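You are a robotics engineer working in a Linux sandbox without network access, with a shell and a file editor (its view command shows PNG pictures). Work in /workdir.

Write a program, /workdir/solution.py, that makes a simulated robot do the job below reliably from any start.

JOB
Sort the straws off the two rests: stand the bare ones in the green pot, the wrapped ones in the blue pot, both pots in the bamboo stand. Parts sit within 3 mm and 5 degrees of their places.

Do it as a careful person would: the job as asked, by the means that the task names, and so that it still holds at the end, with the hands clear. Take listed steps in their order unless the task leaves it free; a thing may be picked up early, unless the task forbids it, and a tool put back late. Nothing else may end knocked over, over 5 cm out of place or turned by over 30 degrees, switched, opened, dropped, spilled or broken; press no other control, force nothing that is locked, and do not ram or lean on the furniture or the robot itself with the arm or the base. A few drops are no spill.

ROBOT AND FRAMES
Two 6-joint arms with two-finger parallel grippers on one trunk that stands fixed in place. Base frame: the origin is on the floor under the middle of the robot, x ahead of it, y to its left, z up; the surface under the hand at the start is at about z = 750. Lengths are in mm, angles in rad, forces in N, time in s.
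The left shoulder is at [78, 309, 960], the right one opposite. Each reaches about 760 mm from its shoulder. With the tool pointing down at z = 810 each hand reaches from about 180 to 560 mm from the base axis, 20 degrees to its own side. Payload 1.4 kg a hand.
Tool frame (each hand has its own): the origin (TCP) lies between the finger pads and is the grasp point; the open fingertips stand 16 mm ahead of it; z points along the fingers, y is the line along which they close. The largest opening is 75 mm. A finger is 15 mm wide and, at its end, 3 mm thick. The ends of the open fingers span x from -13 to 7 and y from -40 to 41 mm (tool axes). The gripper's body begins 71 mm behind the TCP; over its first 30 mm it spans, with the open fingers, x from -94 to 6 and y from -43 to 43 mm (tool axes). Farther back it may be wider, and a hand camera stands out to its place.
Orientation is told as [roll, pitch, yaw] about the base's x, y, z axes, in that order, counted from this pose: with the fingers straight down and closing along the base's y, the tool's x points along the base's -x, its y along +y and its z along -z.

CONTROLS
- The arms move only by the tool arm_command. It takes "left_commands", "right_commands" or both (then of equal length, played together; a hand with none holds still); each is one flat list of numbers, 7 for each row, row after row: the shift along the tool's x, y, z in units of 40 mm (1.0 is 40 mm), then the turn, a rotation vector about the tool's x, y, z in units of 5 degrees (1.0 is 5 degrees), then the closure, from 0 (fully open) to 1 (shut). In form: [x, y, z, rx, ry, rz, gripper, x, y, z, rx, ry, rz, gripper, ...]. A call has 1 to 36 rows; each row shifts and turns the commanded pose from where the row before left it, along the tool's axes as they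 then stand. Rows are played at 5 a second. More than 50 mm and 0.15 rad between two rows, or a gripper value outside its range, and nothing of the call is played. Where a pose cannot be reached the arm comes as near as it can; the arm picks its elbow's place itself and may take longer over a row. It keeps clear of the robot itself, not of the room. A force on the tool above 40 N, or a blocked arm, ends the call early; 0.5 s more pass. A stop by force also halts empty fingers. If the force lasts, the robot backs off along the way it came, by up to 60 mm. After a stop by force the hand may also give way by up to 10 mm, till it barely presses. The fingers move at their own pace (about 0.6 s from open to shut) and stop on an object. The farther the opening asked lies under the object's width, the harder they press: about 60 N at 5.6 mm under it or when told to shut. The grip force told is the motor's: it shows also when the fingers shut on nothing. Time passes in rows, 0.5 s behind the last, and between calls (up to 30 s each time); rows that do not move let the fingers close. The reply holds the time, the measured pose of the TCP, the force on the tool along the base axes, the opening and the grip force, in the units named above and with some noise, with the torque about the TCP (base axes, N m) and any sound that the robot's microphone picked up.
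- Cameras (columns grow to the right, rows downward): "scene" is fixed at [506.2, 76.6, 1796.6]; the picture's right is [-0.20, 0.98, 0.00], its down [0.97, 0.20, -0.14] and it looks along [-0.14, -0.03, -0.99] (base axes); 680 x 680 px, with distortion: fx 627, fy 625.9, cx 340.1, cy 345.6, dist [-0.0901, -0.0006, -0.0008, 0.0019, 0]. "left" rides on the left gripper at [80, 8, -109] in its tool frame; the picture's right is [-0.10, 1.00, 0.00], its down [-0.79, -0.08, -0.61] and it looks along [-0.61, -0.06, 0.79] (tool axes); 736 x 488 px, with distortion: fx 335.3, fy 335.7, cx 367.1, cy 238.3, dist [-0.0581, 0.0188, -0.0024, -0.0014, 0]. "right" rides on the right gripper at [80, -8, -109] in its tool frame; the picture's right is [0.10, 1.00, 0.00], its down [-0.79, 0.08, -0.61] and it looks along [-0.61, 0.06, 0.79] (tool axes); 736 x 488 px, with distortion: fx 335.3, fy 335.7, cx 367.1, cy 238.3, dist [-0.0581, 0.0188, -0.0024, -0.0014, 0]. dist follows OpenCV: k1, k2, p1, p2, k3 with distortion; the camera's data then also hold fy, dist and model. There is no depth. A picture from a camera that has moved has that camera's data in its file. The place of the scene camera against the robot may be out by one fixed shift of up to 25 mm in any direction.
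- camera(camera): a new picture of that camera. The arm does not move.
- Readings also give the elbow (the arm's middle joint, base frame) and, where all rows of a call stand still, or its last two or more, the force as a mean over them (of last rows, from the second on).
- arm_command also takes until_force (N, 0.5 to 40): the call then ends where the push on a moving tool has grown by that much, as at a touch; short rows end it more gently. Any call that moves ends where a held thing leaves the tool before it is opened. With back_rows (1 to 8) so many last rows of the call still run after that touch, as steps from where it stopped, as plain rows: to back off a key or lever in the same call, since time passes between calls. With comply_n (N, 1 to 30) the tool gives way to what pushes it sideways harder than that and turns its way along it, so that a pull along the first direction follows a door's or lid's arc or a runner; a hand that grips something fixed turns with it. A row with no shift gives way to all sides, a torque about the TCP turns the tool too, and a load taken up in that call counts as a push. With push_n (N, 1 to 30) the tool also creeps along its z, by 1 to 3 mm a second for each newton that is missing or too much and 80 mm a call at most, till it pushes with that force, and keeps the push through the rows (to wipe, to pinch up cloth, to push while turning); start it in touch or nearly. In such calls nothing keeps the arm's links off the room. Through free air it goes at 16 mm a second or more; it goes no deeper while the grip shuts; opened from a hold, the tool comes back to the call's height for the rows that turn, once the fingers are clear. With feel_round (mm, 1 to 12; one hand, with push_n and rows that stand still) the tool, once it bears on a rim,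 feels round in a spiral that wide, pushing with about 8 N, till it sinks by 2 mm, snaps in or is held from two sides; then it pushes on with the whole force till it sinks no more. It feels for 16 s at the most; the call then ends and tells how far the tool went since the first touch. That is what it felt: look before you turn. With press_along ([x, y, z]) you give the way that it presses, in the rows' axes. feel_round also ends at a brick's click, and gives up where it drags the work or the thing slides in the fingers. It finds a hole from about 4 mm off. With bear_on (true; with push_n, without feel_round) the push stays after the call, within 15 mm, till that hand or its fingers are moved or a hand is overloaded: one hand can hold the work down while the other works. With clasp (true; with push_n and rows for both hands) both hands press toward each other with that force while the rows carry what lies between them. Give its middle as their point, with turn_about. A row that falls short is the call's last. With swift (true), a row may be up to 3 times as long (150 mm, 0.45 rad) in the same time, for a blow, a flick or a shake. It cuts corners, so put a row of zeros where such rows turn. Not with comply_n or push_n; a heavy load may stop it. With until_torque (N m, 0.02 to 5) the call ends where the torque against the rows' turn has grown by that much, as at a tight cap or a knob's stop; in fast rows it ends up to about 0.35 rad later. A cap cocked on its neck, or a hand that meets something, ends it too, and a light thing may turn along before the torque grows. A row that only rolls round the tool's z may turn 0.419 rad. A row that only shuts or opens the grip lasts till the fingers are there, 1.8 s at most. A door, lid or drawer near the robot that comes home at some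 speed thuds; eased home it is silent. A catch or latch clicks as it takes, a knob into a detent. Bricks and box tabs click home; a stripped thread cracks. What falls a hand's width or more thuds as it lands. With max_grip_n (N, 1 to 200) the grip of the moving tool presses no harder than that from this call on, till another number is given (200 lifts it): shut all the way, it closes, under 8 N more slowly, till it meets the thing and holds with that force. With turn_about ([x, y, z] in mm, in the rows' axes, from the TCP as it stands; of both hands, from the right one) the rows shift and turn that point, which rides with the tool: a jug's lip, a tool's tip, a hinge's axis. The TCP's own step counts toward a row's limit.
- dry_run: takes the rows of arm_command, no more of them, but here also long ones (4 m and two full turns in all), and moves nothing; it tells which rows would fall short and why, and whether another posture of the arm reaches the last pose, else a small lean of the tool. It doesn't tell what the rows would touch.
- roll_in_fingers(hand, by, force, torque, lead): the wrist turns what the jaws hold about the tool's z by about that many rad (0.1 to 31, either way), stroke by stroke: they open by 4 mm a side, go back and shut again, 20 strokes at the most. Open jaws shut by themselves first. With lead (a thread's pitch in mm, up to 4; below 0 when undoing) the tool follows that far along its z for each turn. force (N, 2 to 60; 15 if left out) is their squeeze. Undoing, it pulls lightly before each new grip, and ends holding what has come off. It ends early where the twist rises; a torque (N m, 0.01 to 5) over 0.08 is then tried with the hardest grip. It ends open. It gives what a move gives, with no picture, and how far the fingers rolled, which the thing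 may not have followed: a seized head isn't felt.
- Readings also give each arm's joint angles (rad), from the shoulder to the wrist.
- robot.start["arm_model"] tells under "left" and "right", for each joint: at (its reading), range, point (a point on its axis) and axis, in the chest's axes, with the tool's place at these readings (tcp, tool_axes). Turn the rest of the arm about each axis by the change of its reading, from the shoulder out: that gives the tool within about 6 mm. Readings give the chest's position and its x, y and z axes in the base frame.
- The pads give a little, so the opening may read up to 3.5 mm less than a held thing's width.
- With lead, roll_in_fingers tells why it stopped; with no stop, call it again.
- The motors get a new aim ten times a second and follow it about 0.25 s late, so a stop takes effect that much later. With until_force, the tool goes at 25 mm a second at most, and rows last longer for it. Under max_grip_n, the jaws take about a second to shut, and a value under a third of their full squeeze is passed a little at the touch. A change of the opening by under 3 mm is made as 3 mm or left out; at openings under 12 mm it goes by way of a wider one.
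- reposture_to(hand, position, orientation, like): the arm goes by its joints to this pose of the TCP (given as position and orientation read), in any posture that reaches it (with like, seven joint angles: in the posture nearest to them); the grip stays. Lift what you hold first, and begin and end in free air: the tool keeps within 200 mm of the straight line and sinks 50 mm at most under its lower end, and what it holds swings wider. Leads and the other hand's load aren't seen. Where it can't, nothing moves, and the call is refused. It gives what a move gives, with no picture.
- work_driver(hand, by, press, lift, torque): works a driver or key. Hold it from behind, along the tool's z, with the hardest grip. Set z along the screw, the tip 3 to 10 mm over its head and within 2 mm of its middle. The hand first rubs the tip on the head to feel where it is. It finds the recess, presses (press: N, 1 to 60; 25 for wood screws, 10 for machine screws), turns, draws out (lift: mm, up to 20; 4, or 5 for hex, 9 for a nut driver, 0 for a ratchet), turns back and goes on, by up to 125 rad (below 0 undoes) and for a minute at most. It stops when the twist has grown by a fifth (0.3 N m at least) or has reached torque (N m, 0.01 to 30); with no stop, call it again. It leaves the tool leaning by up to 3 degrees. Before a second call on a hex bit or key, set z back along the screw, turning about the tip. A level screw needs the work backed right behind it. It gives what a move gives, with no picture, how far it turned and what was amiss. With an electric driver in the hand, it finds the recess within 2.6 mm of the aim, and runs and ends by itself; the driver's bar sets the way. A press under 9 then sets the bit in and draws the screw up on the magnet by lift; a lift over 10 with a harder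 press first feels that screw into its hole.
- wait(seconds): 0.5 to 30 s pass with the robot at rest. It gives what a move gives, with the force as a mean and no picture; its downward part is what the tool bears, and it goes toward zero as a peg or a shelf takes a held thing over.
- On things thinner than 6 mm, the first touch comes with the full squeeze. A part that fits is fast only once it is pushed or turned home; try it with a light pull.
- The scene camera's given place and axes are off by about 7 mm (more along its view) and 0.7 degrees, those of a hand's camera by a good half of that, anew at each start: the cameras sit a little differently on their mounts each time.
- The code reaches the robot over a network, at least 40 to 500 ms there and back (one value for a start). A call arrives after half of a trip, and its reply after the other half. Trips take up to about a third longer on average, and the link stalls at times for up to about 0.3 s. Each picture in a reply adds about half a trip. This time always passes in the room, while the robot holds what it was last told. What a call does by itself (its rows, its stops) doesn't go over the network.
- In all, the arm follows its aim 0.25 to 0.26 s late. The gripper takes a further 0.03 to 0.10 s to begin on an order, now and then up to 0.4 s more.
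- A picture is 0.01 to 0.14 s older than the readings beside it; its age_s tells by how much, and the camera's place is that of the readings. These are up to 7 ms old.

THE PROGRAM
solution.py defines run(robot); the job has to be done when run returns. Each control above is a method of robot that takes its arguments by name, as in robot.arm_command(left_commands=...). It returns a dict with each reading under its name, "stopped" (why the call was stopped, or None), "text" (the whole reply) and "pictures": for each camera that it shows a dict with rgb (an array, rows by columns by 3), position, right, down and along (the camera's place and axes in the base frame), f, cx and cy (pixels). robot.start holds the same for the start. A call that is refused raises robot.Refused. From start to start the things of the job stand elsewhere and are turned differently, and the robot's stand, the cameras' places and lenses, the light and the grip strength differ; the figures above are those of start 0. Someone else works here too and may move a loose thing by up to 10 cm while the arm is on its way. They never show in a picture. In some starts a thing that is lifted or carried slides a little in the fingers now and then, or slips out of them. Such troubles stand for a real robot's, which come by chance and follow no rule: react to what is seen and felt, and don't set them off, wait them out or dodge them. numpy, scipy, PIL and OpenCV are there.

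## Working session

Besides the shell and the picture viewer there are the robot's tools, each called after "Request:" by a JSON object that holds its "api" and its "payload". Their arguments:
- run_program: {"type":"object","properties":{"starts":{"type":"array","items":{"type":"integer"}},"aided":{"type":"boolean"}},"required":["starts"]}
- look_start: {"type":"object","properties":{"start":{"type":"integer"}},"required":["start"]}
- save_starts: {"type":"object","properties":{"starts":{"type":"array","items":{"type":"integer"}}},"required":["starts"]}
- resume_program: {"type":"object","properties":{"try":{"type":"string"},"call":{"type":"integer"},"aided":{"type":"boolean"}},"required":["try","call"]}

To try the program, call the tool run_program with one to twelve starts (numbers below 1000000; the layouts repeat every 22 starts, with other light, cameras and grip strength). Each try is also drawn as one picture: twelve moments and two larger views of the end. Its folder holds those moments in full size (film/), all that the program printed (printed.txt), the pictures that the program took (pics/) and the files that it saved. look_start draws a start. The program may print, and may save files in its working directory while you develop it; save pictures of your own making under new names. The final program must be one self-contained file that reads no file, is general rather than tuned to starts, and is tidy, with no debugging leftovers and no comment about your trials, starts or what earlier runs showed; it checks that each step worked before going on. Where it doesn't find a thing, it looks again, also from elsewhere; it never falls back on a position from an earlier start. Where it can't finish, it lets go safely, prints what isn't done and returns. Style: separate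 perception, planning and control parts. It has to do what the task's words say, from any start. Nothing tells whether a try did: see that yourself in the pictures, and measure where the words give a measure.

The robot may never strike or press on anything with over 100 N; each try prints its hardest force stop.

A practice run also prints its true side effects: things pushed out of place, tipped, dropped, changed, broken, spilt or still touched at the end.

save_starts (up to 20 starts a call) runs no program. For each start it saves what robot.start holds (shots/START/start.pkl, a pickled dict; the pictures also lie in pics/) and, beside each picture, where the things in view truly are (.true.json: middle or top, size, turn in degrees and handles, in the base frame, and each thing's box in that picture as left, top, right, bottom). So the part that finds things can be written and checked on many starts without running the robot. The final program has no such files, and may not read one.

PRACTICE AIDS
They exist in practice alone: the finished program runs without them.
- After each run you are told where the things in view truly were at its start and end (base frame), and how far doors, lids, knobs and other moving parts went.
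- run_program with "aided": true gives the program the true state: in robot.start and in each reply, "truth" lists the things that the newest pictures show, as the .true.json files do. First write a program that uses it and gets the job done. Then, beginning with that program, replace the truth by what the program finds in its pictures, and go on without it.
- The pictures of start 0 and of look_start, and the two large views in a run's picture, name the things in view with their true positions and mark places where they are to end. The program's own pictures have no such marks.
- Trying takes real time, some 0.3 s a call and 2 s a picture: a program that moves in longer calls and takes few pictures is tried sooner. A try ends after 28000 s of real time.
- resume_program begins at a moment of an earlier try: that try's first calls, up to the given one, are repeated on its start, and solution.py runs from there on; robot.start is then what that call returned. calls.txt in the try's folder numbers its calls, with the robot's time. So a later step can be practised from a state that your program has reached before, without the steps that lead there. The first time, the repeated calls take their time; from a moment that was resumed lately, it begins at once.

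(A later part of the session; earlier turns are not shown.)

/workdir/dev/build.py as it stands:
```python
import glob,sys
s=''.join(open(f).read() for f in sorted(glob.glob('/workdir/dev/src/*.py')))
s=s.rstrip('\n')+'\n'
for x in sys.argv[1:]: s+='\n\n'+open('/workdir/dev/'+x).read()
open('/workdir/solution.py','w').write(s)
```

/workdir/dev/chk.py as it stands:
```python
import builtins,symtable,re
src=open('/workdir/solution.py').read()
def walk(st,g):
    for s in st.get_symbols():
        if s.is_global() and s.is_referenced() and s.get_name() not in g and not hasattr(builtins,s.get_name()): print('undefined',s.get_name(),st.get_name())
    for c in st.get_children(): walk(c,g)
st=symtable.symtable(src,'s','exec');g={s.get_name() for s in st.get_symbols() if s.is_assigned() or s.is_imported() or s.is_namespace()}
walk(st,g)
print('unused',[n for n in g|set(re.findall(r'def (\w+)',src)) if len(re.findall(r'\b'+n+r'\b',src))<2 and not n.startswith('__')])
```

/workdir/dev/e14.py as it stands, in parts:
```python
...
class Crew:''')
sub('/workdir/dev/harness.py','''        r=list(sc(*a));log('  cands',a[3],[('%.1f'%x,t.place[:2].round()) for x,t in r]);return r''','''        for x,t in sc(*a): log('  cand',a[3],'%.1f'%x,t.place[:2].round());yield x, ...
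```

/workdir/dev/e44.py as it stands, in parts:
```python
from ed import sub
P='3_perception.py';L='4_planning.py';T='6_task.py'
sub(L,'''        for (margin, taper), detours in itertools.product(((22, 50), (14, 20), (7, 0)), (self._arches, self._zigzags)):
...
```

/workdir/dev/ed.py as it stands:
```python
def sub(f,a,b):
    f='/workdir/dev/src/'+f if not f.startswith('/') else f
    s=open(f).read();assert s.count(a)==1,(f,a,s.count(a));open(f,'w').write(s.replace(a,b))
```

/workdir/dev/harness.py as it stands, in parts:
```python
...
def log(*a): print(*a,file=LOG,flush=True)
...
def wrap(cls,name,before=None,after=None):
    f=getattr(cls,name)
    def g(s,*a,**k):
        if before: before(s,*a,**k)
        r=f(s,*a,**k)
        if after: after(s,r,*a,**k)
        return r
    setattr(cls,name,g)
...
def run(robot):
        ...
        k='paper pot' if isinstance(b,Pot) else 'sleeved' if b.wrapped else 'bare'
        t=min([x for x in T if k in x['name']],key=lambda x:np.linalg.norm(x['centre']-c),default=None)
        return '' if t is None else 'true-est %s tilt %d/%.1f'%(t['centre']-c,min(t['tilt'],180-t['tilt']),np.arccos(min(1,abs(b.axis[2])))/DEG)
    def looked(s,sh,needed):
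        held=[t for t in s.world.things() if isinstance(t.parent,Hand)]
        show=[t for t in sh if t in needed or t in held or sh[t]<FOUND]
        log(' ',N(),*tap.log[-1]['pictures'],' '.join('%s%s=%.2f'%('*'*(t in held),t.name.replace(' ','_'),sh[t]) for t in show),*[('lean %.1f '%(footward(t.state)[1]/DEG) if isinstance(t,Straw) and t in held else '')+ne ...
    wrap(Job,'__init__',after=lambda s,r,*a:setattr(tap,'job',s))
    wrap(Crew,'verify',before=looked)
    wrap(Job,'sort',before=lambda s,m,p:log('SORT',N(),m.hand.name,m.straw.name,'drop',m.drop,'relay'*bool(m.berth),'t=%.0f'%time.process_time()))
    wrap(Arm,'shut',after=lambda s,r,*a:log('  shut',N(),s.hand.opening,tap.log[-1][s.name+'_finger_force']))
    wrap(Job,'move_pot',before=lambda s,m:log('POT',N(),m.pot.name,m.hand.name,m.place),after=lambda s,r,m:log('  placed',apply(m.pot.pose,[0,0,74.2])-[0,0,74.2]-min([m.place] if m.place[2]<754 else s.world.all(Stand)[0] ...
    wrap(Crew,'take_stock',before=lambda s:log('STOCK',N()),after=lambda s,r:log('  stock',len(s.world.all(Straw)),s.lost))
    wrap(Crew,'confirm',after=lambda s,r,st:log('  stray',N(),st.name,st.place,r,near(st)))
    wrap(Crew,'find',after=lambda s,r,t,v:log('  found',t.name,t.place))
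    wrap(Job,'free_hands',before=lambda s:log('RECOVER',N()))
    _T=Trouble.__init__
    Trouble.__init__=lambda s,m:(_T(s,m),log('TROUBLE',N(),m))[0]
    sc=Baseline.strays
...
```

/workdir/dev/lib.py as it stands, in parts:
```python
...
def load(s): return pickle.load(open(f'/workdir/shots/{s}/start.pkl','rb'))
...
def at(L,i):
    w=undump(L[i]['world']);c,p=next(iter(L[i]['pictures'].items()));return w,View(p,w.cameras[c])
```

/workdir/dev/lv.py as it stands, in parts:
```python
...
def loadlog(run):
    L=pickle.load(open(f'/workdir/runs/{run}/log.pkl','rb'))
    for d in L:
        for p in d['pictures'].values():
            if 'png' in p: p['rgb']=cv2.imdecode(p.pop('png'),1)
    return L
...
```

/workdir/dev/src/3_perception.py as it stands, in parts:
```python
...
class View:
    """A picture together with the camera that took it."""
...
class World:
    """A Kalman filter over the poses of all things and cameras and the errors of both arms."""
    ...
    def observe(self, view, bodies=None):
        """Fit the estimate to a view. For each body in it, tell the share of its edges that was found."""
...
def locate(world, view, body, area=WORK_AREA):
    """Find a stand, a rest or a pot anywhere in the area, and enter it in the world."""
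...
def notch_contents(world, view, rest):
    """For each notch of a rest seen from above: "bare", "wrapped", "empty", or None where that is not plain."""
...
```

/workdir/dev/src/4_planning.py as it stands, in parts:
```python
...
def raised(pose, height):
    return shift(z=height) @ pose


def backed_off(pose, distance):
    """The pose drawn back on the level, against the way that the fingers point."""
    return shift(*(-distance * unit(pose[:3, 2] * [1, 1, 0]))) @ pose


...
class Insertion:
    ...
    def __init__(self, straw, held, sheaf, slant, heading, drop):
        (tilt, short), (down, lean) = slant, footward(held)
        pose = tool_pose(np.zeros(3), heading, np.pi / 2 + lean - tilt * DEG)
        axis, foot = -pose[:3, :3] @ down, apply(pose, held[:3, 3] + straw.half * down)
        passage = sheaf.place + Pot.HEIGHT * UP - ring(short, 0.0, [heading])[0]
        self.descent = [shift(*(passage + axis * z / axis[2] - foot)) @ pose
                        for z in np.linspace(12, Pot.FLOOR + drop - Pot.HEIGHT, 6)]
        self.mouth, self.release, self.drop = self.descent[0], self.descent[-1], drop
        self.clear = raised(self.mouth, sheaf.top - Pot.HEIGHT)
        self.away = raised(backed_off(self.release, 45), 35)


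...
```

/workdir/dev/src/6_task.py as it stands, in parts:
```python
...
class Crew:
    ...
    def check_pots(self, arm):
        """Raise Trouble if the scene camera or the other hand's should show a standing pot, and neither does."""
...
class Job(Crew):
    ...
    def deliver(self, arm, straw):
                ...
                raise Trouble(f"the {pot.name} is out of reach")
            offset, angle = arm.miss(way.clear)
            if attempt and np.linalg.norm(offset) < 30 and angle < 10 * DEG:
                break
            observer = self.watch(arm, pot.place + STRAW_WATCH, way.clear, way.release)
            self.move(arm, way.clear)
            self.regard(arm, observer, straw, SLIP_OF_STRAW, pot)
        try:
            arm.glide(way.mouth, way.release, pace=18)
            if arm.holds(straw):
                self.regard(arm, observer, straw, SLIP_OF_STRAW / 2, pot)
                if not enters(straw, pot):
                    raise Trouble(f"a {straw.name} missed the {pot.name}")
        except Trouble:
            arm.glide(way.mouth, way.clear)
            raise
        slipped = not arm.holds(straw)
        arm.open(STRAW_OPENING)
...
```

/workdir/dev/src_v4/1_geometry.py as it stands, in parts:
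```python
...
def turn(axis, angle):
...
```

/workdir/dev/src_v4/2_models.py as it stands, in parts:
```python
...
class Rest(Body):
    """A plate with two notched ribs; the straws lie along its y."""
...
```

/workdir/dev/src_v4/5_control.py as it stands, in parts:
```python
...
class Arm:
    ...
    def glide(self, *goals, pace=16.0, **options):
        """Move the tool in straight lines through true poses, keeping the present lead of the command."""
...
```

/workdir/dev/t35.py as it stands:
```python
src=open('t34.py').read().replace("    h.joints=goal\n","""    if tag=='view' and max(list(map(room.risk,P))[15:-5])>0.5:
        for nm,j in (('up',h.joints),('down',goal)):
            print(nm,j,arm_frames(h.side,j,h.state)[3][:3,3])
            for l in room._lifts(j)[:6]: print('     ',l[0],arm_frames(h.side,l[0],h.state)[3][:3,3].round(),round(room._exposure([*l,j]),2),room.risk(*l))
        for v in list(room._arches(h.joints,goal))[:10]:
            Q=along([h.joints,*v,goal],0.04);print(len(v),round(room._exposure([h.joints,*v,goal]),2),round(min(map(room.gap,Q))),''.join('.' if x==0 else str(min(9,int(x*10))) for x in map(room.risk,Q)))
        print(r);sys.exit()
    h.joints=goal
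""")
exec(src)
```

```bash
cd /workdir/dev; sed -n '/^def along/,/^def parking/p' src/4_planning.py; python t35.py 5 | tail -27
```

```text
def along(stops, step):
    """The postures that follow the first stop, on straight ways through the others."""
    return [joints for first, second in zip(stops, stops[1:])
            for joints in np.linspace(first, second, 2 + int(abs(second - first).max() / step))[1:]]


class Room:
    """What one arm has to keep clear of: the things, the robot's body and the other arm in the given postures."""

    def __init__(self, world, hand, opening, load=NO_LOAD, ignore=(), other_postures=()):
        self.hand = hand
        self.points = np.vstack([hand_cloud(round(opening)), load])
        things = [thing for thing in world.things() if not isinstance(thing.parent, Hand) and thing not in ignore]
        things += [Sheaf(pot) for pot in things if isinstance(pot, Pot) and pot.straws]
        self.tall = [(thing.place, thing.top if isinstance(thing, Sheaf) else thing.HEIGHT)
                     for thing in things if isinstance(thing, (Pot, Sheaf))]
        self.solids = [self._entry(thing.pose, part) for thing in things for part in thing.parts]
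        self.solids += [self._entry(np.eye(4), part) for part in ROBOT_BODY]
        self.other_arm = [arm_points(world.other(hand), joints) for joints in other_postures]

    @staticmethod
    def _entry(pose, part):
        corners = apply(pose, part.corners)
        return inverse(pose), part, corners.min(0) - 60, corners.max(0) + 60

    def gap_of(self, points):
        """The least distance of the points from the table and the solids, up to 60 mm."""
        gap = min(60.0, points[:, 2].min() - TABLE)
        points = points[points[:, 2] < TABLE + 330]
        for back, part, low, high in self.solids:
            near = points[((points > low) & (points < high)).all(1)]
            if len(near):
                gap = min(gap, part.distance(apply(back, near)).min())
        return gap

    def _surface(self, joints):
        tool = arm_frames(self.hand.side, joints, self.hand.state)[3]
        links = [apply(pose, link_cloud(solid)) for pose, solid in self.hand.links(joints)[1:]]
        return np.vstack([apply(tool, self.points)] + links)

    def gap(self, joints):
        apart = [np.linalg.norm(arm_points(self.hand, joints)[:, None] - points, axis=-1).min() - 190
                 for points in self.other_arm]
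        return min([self.gap_of(self._surface(joints))] + apart)

    def risk(self, joints):
        """From 0 to 1, how likely the arm would touch a pot that is no longer where it was seen."""
        points = self._surface(joints)
        nearest = min((np.linalg.norm((points[points[:, 2] < place[2] + height + 7] - place)[:, :2], axis=1).min(initial=1e3)
                       for place, height in self.tall), default=1e3)
        return np.clip(1 - (nearest - Pot.RIM_RADIUS - 10) / SHOVE, 0, 1)

    def joints(self, pose):
        return solve_joints(self.hand.side, pose, self.hand.state)

    def reaches(self, pose, spare):
        """Whether the arm would still reach the pose if it lay that much farther out."""
        return self.joints(shift(*(spare * outward(self.hand, pose[:3, 3]))) @ pose) is not None

    def admits(self, poses, margin):
        """Whether the arm reaches all the poses and keeps the margin at each."""
        postures = []
        for pose in poses:
            postures.append(self.joints(pose))
            if postures[-1] is None:
                return False
        return all(self.gap(joints) >= margin for joints in postures)

    def route(self, goal):
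        """Postures that lead from the present one to the goal, above the pots if that can be; or None.

        Near a tight end the margin tapers off.
        """
        start = self.hand.joints
        ends = [(joints, self.gap(joints) - 3) for joints in (start, goal)]
        for margin, taper in ((22, 20), (14, 10), (7, 0)):
            for vias in itertools.chain(self._arches(start, goal), self._zigzags(start, goal)):
                if all(self.gap(joints) >= min([margin] + [gap + taper * abs(joints - end).max() for end, gap in ends])
                       for joints in along([start, *vias, goal], 0.04)):
                    return [*vias, goal]
        return None

    def _exposure(self, stops):
        """The cost of a way: its length, its stay among the pots, and above all how far it pushes in among them."""
        risks = np.array([self.risk(joints) for joints in [stops[0]] + along(stops, 0.06)])
        return np.sum(0.02 + 0.15 * risks[1:] + 2 * np.diff(risks).clip(0))

    def _lifts(self, joints):
        """Ways up from a posture, each a list of one posture; first those that get above the pots at the least risk."""
        pose = arm_frames(self.hand.side, joints, self.hand.state)[3]
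        tops = [self.joints(shift(*(rise * UP - back * outward(self.hand, pose[:3, 3]))) @ pose)
                for rise, back in itertools.product((50, 110, 190, 280), (0, 25, 50, 120))]
        tops += [joints - [0, swing, 0, 0, 0, 0] for swing in (0.12, 0.24, 0.36)]  # the whole arm, from its shoulder
        safe = max([TABLE] + [place[2] + height + 20 for place, height in self.tall])
        return sorted(([top] for top in tops if top is not None), key=lambda lift: (
            self._exposure([*lift, joints]) + 3 * self.risk(*lift) + max(safe - self._surface(*lift)[:, 2].min(), 0) / 100))

    def _arches(self, start, goal):
        """Ways up, across and down; the least risky first."""
        if not any(self.risk(joints) for joints in along([start, goal], 0.06)):
            yield []
        ups, downs = self._lifts(start), self._lifts(goal)
        arches = [up + down for up, down in itertools.product([[]] + ups[:5], [[]] + downs[:5])]
        yield from sorted(arches, key=lambda vias: self._exposure([start, *vias, goal]))
        for up, down in itertools.zip_longest(ups, downs, fillvalue=[]):
            yield from (up, down, up + down)

    def _zigzags(self, start, goal):
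        ends = [arm_frames(self.hand.side, joints, self.hand.state)[3] for joints in (start, goal)]
        random = np.random.default_rng(0)
        for count in [1] * 120 + [2] * 200:
            vias = [self.joints(shift(*random.normal([-40, 0, 100], 90)) @ between(*ends, share))
                    for share in np.sort(random.uniform(size=count))]
            if all(joints is not None for joints in vias):
                yield vias

    def legs(self, route):
        """The route in parts, with a break before each short stretch on which the risk grows."""
        leg, previous, steps = [], self.hand.joints, np.inf
        for stop in route:
            for count, joints in enumerate(along([previous, stop], 0.04)):
                if steps >= 4 and self.risk(joints) > self.risk(previous) + 0.02:
                    yield leg + [previous] if count else leg
                    leg, steps = [], 0
                previous, steps = joints, steps + 1
            leg.append(stop)
        yield leg

    def level_route(self, start, goal, margin=7.0):
        """Poses that lead a load from the start to the goal in straight lines, as low as can be, or None."""
        across = unit(np.cross(UP, goal[:3, 3] - start[:3, 3]))
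        for rise, aside in itertools.product((0, 50, 130, 230), (0, 30, -30, 60, -60, 100, -100, 140, -140)):
            first, last = raised(start, rise), raised(goal, rise)
            stops = [start, first, shift(*(aside * across)) @ between(first, last, 0.5), last, goal]
            poses = [between(a, b, share) for a, b in zip(stops, stops[1:])
                     for share in np.linspace(0, 1, 2 + int(np.linalg.norm(b[:3, 3] - a[:3, 3]) / 12))[1:]]
            if self.admits(poses, margin):
                return [pose for pose, needed in zip(stops[1:], (rise, aside, rise, True)) if needed]
        return None


def parking(hand):
   view 2 legs 3 0.7s 76543210.................3556665543221..........
      gaps 11 19 27 36 45 52 52 51 56
up [ 0.5   0.85  1.45 -0.99  1.57  0.  ] [ 660.59   27.93 1034.74]
      [ 0.5   0.49  1.45 -0.99  1.57  0.  ] [ 600.   -5. 1264.] 2.14 0.0
      [ 0.5   0.6   1.42 -0.71  1.57  0.  ] [ 639.   16. 1145.] 2.2 0.0
      [ 0.5   0.61  1.45 -0.99  1.57  0.  ] [ 628.   10. 1191.] 2.22 0.0
      [ 0.5   0.5   1.57 -0.77  1.57  0.  ] [ 617.    4. 1145.] 2.22 0.0
      [ 0.5   0.47  1.31 -0.47  1.57  0.  ] [ 617.    4. 1225.] 2.29 0.0
      [ 0.5   0.23  1.26 -0.19  1.57  0.  ] [ 555.  -30. 1315.] 2.39 0.0
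down [-0.25  0.91  1.08  0.89  1.53 -0.14] [ 540.55 -424.5   832.31]
      [-0.25  0.55  1.08  0.89  1.53 -0.14] [ 555. -428. 1008.] 0.14 0.0
      [-0.25  0.35  1.22  1.3   1.53 -0.14] [ 424. -394. 1022.] 0.2 0.0
      [-0.25  0.67  1.08  0.89  1.53 -0.14] [ 557. -429.  949.] 0.1 0.0
      [-0.25  0.63  1.14  1.12  1.53 -0.14] [ 492. -412.  942.] 0.1 0.0
      [-0.25  0.76  0.91  1.21  1.53 -0.14] [ 516. -418.  942.] 0.12 0.0
      [-0.25  0.33  1.57  0.98  1.53 -0.14] [ 424. -394.  942.] 0.2 0.0
1 0.89 6 8887...........................0................
2 0.99 6 8877....................................................
2 0.99 6 8887...................................................
1 1.01 5 880...........................00..........................
2 1.02 7 8877......................................................
2 1.02 5 880..............................................................
2 1.03 6 8877.......................................................
2 1.03 6 8887......................................................
2 1.06 7 8877.........................................................
2 1.06 5 880.................................................................
[array([ 0.74,  0.18,  1.96, -0.17,  1.98,  0.3 ]), array([-0.25,  0.91,  1.08,  0.89,  1.53, -0.14])]
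```

```bash
cd /workdir/dev; python t2.py $(seq 0 10) > /tmp/a0.txt & python t2.py $(seq 11 21) > /tmp/a1.txt; wait; python - <<'E'
from ed import sub
sub('4_planning.py','self.away = raised(backed_off(self.release, 45), 35)','self.away = raised(backed_off(self.release, 65), 25) @ turn("y", 10 * DEG)')
E
python t2.py $(seq 0 10) > /tmp/b0.txt & python t2.py $(seq 11 21) > /tmp/b1.txt; wait; diff <(cat /tmp/a0.txt /tmp/a1.txt | sed 's/ [0-9]*+[0-9]*s$//') <(cat /tmp/b0.txt /tmp/b1.txt| sed 's/ [0-9]*+[0-9]*s$//'); cat /tmp/b0.txt /tmp/b1.txt
```

```text
6c6
< 5 r15/44 r15/44 r15/44 l25/56 l25/56 l25/56 l25/56 r15/50 r15/50 r15/50 R l15/62 R l15/62 g:r0@70 b:l1@67
---
> 5 r15/44 r15/44 r15/44 l25/56 l25/56 l25/56 l25/56 l25/56 l25/56 r15/50 r15/50 r15/50 g:r0@70 b:l1@67
11c11
< 10 l20/56 l25/56 l25/56 R l15/56 R r15/68 R r15/68 R r15/68 r30/68 r30/68 r30/68 l20/62 l25/62 g:r1@70 b:l2@70
---
> 10 l20/56 l25/56 l25/56 R l15/56 R r15/68 R r15/68 R r15/68 r30/62 r30/62 r30/62 l20/62 l25/62 g:r1@70 b:l2@70
14c14
< 13 STAGE green[ 627 -120]r3 l20/56 l20/56 l20/56 l20/56 R r15/56 R r15/56 R r15/56 l20/62 l20/62 R r15/62 R r15/62 R r15/62 g:r-2@67 b:l3@67
---
> 13 STAGE green[ 627 -120]r3 l20/56 l20/56 l20/56 l20/56 R r15/56 R r15/56 R r15/56 r25/56 r25/56 r25/62 l20/62 l20/62 g:r-2@67 b:l3@67
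18c18
< 17 r5/38 r10/38 r15/44 l20/56 l25/56 R l10/50 R l10/50 r5/44 r5/44 r20/62 R l10/56 R l10/56 g:r0@67 b:l1@70
---
> 17 r5/38 r10/38 r15/44 l20/56 l25/56 l30/56 R l10/50 l25/56 r5/44 r5/44 r20/62 R l10/56 g:r0@67 b:l1@70
0 l0/38 l0/38 l0/38 l0/38 r5/38 r5/38 r5/38 r5/44 r5/44 r10/50 l0/38 l0/38 g:r-3@70 b:l-1@70 0+9s
1 l0/38 l0/38 l0/38 l5/38 r5/38 r10/38 r15/44 r5/44 r10/50 r20/62 l0/38 l20/62 g:r0@70 b:l-1@70 1+9s
2 l0/38 l0/38 l0/38 l0/38 r5/38 r5/38 r10/38 r5/44 r10/44 r15/56 l0/38 l0/38 g:r-3@70 b:l-0@70 0+8s
3 r0/38 r0/38 r0/38 l5/38 l10/38 l10/38 l15/44 l5/44 l15/56 r0/38 r0/38 r5/44 g:r-4@70 b:l2@70 0+8s
4 l0/38 l0/38 l0/38 l5/38 r0/38 r0/38 r5/38 r0/38 r0/38 r5/38 l0/38 l5/38 g:r-4@70 b:l-1@67 0+8s
5 r15/44 r15/44 r15/44 l25/56 l25/56 l25/56 l25/56 l25/56 l25/56 r15/50 r15/50 r15/50 g:r0@70 b:l1@67 1+7s
6 STAGE blue[723   0]r5 STAGE green[ 639 -144]r-0 l10/44 l10/44 l15/50 l20/56 r10/38 R r5/44 R r5/44 r10/44 r15/56 l10/44 l15/56 R r0/44 g:r1@64 b:l2@67 12+6s
7 l0/38 l0/38 l0/38 r5/38 r5/38 r5/38 R l0/44 l0/38 r5/44 r10/44 r10/44 R l0/44 g:r-2@70 b:l-4@70 9+9s
8 r10/38 r10/38 r10/38 l10/44 l10/44 l10/44 l15/44 l10/44 l10/50 r10/50 r10/50 r15/56 g:r-2@70 b:l-2@70 1+8s
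9 r5/38 r5/38 r10/38 l5/38 l5/38 l5/38 l5/38 l5/44 l5/44 r5/44 r5/50 r15/50 g:r-2@70 b:l-2@70 0+8s
10 l20/56 l25/56 l25/56 R l15/56 R r15/68 R r15/68 R r15/68 r30/62 r30/62 r30/62 l20/62 l25/62 g:r1@70 b:l2@70 17+7s
11 STAGE green[675 -72]r5 l15/50 l15/50 l20/56 l20/56 R r20/62 R r20/62 R r20/62 l15/62 l20/62 R r20/62 R r20/62 R r20/62 g:r-1@70 b:l-2@70 20+9s
12 l0/38 l0/38 l0/38 l0/38 r5/38 r5/38 r5/38 r5/38 r5/38 r10/44 l0/38 l0/38 g:r-2@70 b:l-5@70 1+8s
13 STAGE green[ 627 -120]r3 l20/56 l20/56 l20/56 l20/56 R r15/56 R r15/56 R r15/56 r25/56 r25/56 r25/62 l20/62 l20/62 g:r-2@67 b:l3@67 13+8s
14 r5/38 r5/38 r10/38 l5/38 l5/38 l5/38 l10/44 l5/38 l10/44 r5/44 r5/44 r10/44 g:r-4@70 b:l-0@70 0+9s
15 r5/38 r5/38 r5/38 l10/38 l10/38 l10/38 l15/44 l10/44 l10/50 r5/44 r5/44 r5/44 g:r1@70 b:l1@67 0+9s
16 r5/38 r5/38 r5/38 l5/38 l5/38 l5/38 l10/38 l5/38 l5/44 r5/38 r5/38 R r0/44 g:r0@67 b:l-1@70 3+9s
17 r5/38 r10/38 r15/44 l20/56 l25/56 l30/56 R l10/50 l25/56 r5/44 r5/44 r20/62 R l10/56 g:r0@67 b:l1@70 5+7s
18 STAGE blue[601 -36]r-1 STAGE green[ 565 -168]r3 r5/38 r10/38 r10/38 l10/38 l15/44 l15/44 l20/56 l10/50 l15/62 r10/44 r10/44 r10/44 g:r-3@70 b:l-1@70 8+9s
19 r0/38 r0/38 r0/38 l0/38 l0/38 l0/38 l0/38 l0/38 l0/38 r0/38 r0/38 r0/38 g:r-5@70 b:l-6@70 0+8s
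20 STAGE green[ 553 -216]r-0 r5/38 r10/38 r10/38 l10/44 l15/50 l15/50 l20/56 l10/50 l20/56 r5/44 r10/44 r15/56 g:r-4@70 b:l4@67 3+8s
21 l5/38 l5/38 l5/38 l10/44 r10/38 r15/44 r15/44 r10/50 r10/56 r15/62 l5/44 l5/44 g:r-2@70 b:l1@70 1+8s
```

```bash
cd /workdir/dev; (python t34.py $(seq 0 10) > /tmp/c0.txt 2>&1 & python t34.py $(seq 11 21) > /tmp/c1.txt 2>&1; wait); cat /tmp/c0.txt /tmp/c1.txt | grep -v "down" | grep "^[0-9]\|NONE\|Error\|[.][.][0-9]*[3-9][0-9]*[.]"; grep -h "s " /tmp/c?.txt | awk '{print $5}' | sort -n | tail -5
```

```text
0
   carry 3 legs 3 0.4s 23330...............0111223..............................
   carry 3 legs 2 0.3s ........................023........................
   carry 3 legs 4 1.5s ............................012111223455..................
1
2
3
   carry 3 legs 2 0.4s 1111...............1124............................
4
   carry 3 legs 3 0.3s 2221................012335......................
5
6
7
   carry 3 legs 2 0.3s ....................00123..........................
   carry 3 legs 3 0.4s 11111................0011233...................
8
   carry 3 legs 4 0.4s 555555554420............000........0001223...................
9
10
11
12
   carry 3 legs 5 0.4s 333222221111.............0......001223345................
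13
14
15
16
17
   carry 3 legs 3 0.3s 9888776421....................02345...................
18
19
   carry 3 legs 3 0.3s 1111...............002346...................
20
   carry 3 legs 2 0.3s 2221..................0123...........................
21
10
13
38
39
43
```

```bash
cd /workdir/dev; python - <<'E'
from ed import sub
sub('6_task.py','''            arm.glide(way.mouth, way.release, pace=18)
''','''            arm.glide(way.mouth, pace=18)
            self.check_pots(arm)
            arm.glide(way.release, pace=18)
''')
sub('/workdir/dev/harness.py','''    wrap(Crew,'verify',before=looked)
''','''    wrap(Crew,'verify',before=looked)
    wrap(World,'probe',after=lambda s,r,v,b:log('   probe',N(),v.camera.name,*['%s=%.2f'%(t.name[0],x) for t,x in r.items()]))
''')
E
python build.py harness.py; python chk.py; cat > t36.py <<'E'
from lib import *
import collections
C=collections.Counter()
for s in range(40):
    d=load(s);w=World(d);v=View(d['pictures']['scene'],w.cameras['scene'])
    for b in (Rest('r1',None),Rest('r2',None)):
        if locate(w,v,b): C[''.join((c or '?')[0] for c in notch_contents(w,v,b))]+=1
print(C)
L=loadlog('012_start91')
for i in (147,205):
    w,v=at(L,i);print(w.observe(v).values(),[notch_contents(w,v,r) for r in w.all(Rest)])
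# brighter still
for gain in (1.1,1.25):
    w,v=at(L,147);v=View(dict(v.lens,rgb=np.clip(v.lens['rgb']*gain,0,255)),v.camera);print(gain,{t.name:round(x,2) for t,x in w.observe(v).items()},[notch_contents(w,v,r) for r in w.all(Rest)])
E
python t36.py
```

```text
undefined inject run
unused ['sys']
Counter({'bwbbwb': 40, 'wbwbbw': 40})
dict_values([np.float64(1.0), np.float64(0.8555555555555555), np.float64(0.8295454545454546), np.float64(1.0), np.float64(0.9736842105263158), np.float64(1.0), np.float64(1.0), np.float64(0.5833333333333334), np.float64(1.0), np.float64(1.0)]) [['empty', 'wrapped', 'empty', 'empty', 'wrapped', 'empty'], ['wrapped', 'empty', 'wrapped', 'empty', 'empty', 'wrapped']]
dict_values([np.float64(1.0), np.float64(0.8085106382978723), np.float64(1.0), np.float64(0.9736842105263158), np.float64(0.7872340425531915)]) [['empty', 'wrapped', 'empty', 'empty', 'empty', 'empty'], ['empty', 'empty', 'empty', 'empty', 'empty', 'wrapped']]
1.1 {'stand': np.float64(1.0), 'rest': np.float64(0.91), 'blue pot': np.float64(1.0), 'green pot': np.float64(0.97), 'wrapped straw': np.float64(1.0)} [['empty', 'wrapped', 'empty', 'empty', 'wrapped', 'empty'], ['wrapped', 'empty', 'wrapped', 'empty', 'empty', 'wrapped']]
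1.25 {'stand': np.float64(1.0), 'rest': np.float64(0.96), 'blue pot': np.float64(1.0), 'green pot': np.float64(0.97), 'wrapped straw': np.float64(1.0)} [['empty', 'wrapped', 'empty', 'empty', 'wrapped', 'empty'], ['wrapped', 'empty', 'wrapped', 'empty', 'empty', 'wrapped']]
```

```bash
cd /workdir/dev; python build.py harness.py; python chk.py; grep -c check_pots /workdir/solution.py; cat sum.sh s.sh
```

```text
undefined inject run
unused ['sys']
3
#!/bin/bash
# brief of runs matching a prefix
for d in /workdir/runs/$1*; do echo "== $(basename $d): $(tail -1 $d/printed.txt | cut -c1-150) | $(tail -1 $d/dev.txt)"; echo -n "   "; grep '^SORT\|^POT' $d/dev.txt | awk '/^SORT/{printf "%s%s%s%s ",substr($3,1,1),substr($4,1,1),$7,($8=="relay"?"R":"")} /^POT/{printf "P%s%s ",substr($3,1,1),substr($5,1,1)}'; echo; grep 'TROUBLE\|#\|stray\|placed\|Error' $d/dev.txt | cut -c1-130 | head -${2:-14} | tr '\n' ';' | sed 's/  */ /g'; echo; done
#!/bin/bash
# s.sh run from to : log lines between two call numbers
awk -v a=$2 -v b=$3 '{for(i=1;i<=3;i++) if($i ~ /^[0-9]+$/){n=$i;break}} n>=a && n<=b' /workdir/runs/$1/dev.txt | sed 's/array//g' | cut -c1-${4:-190}
```

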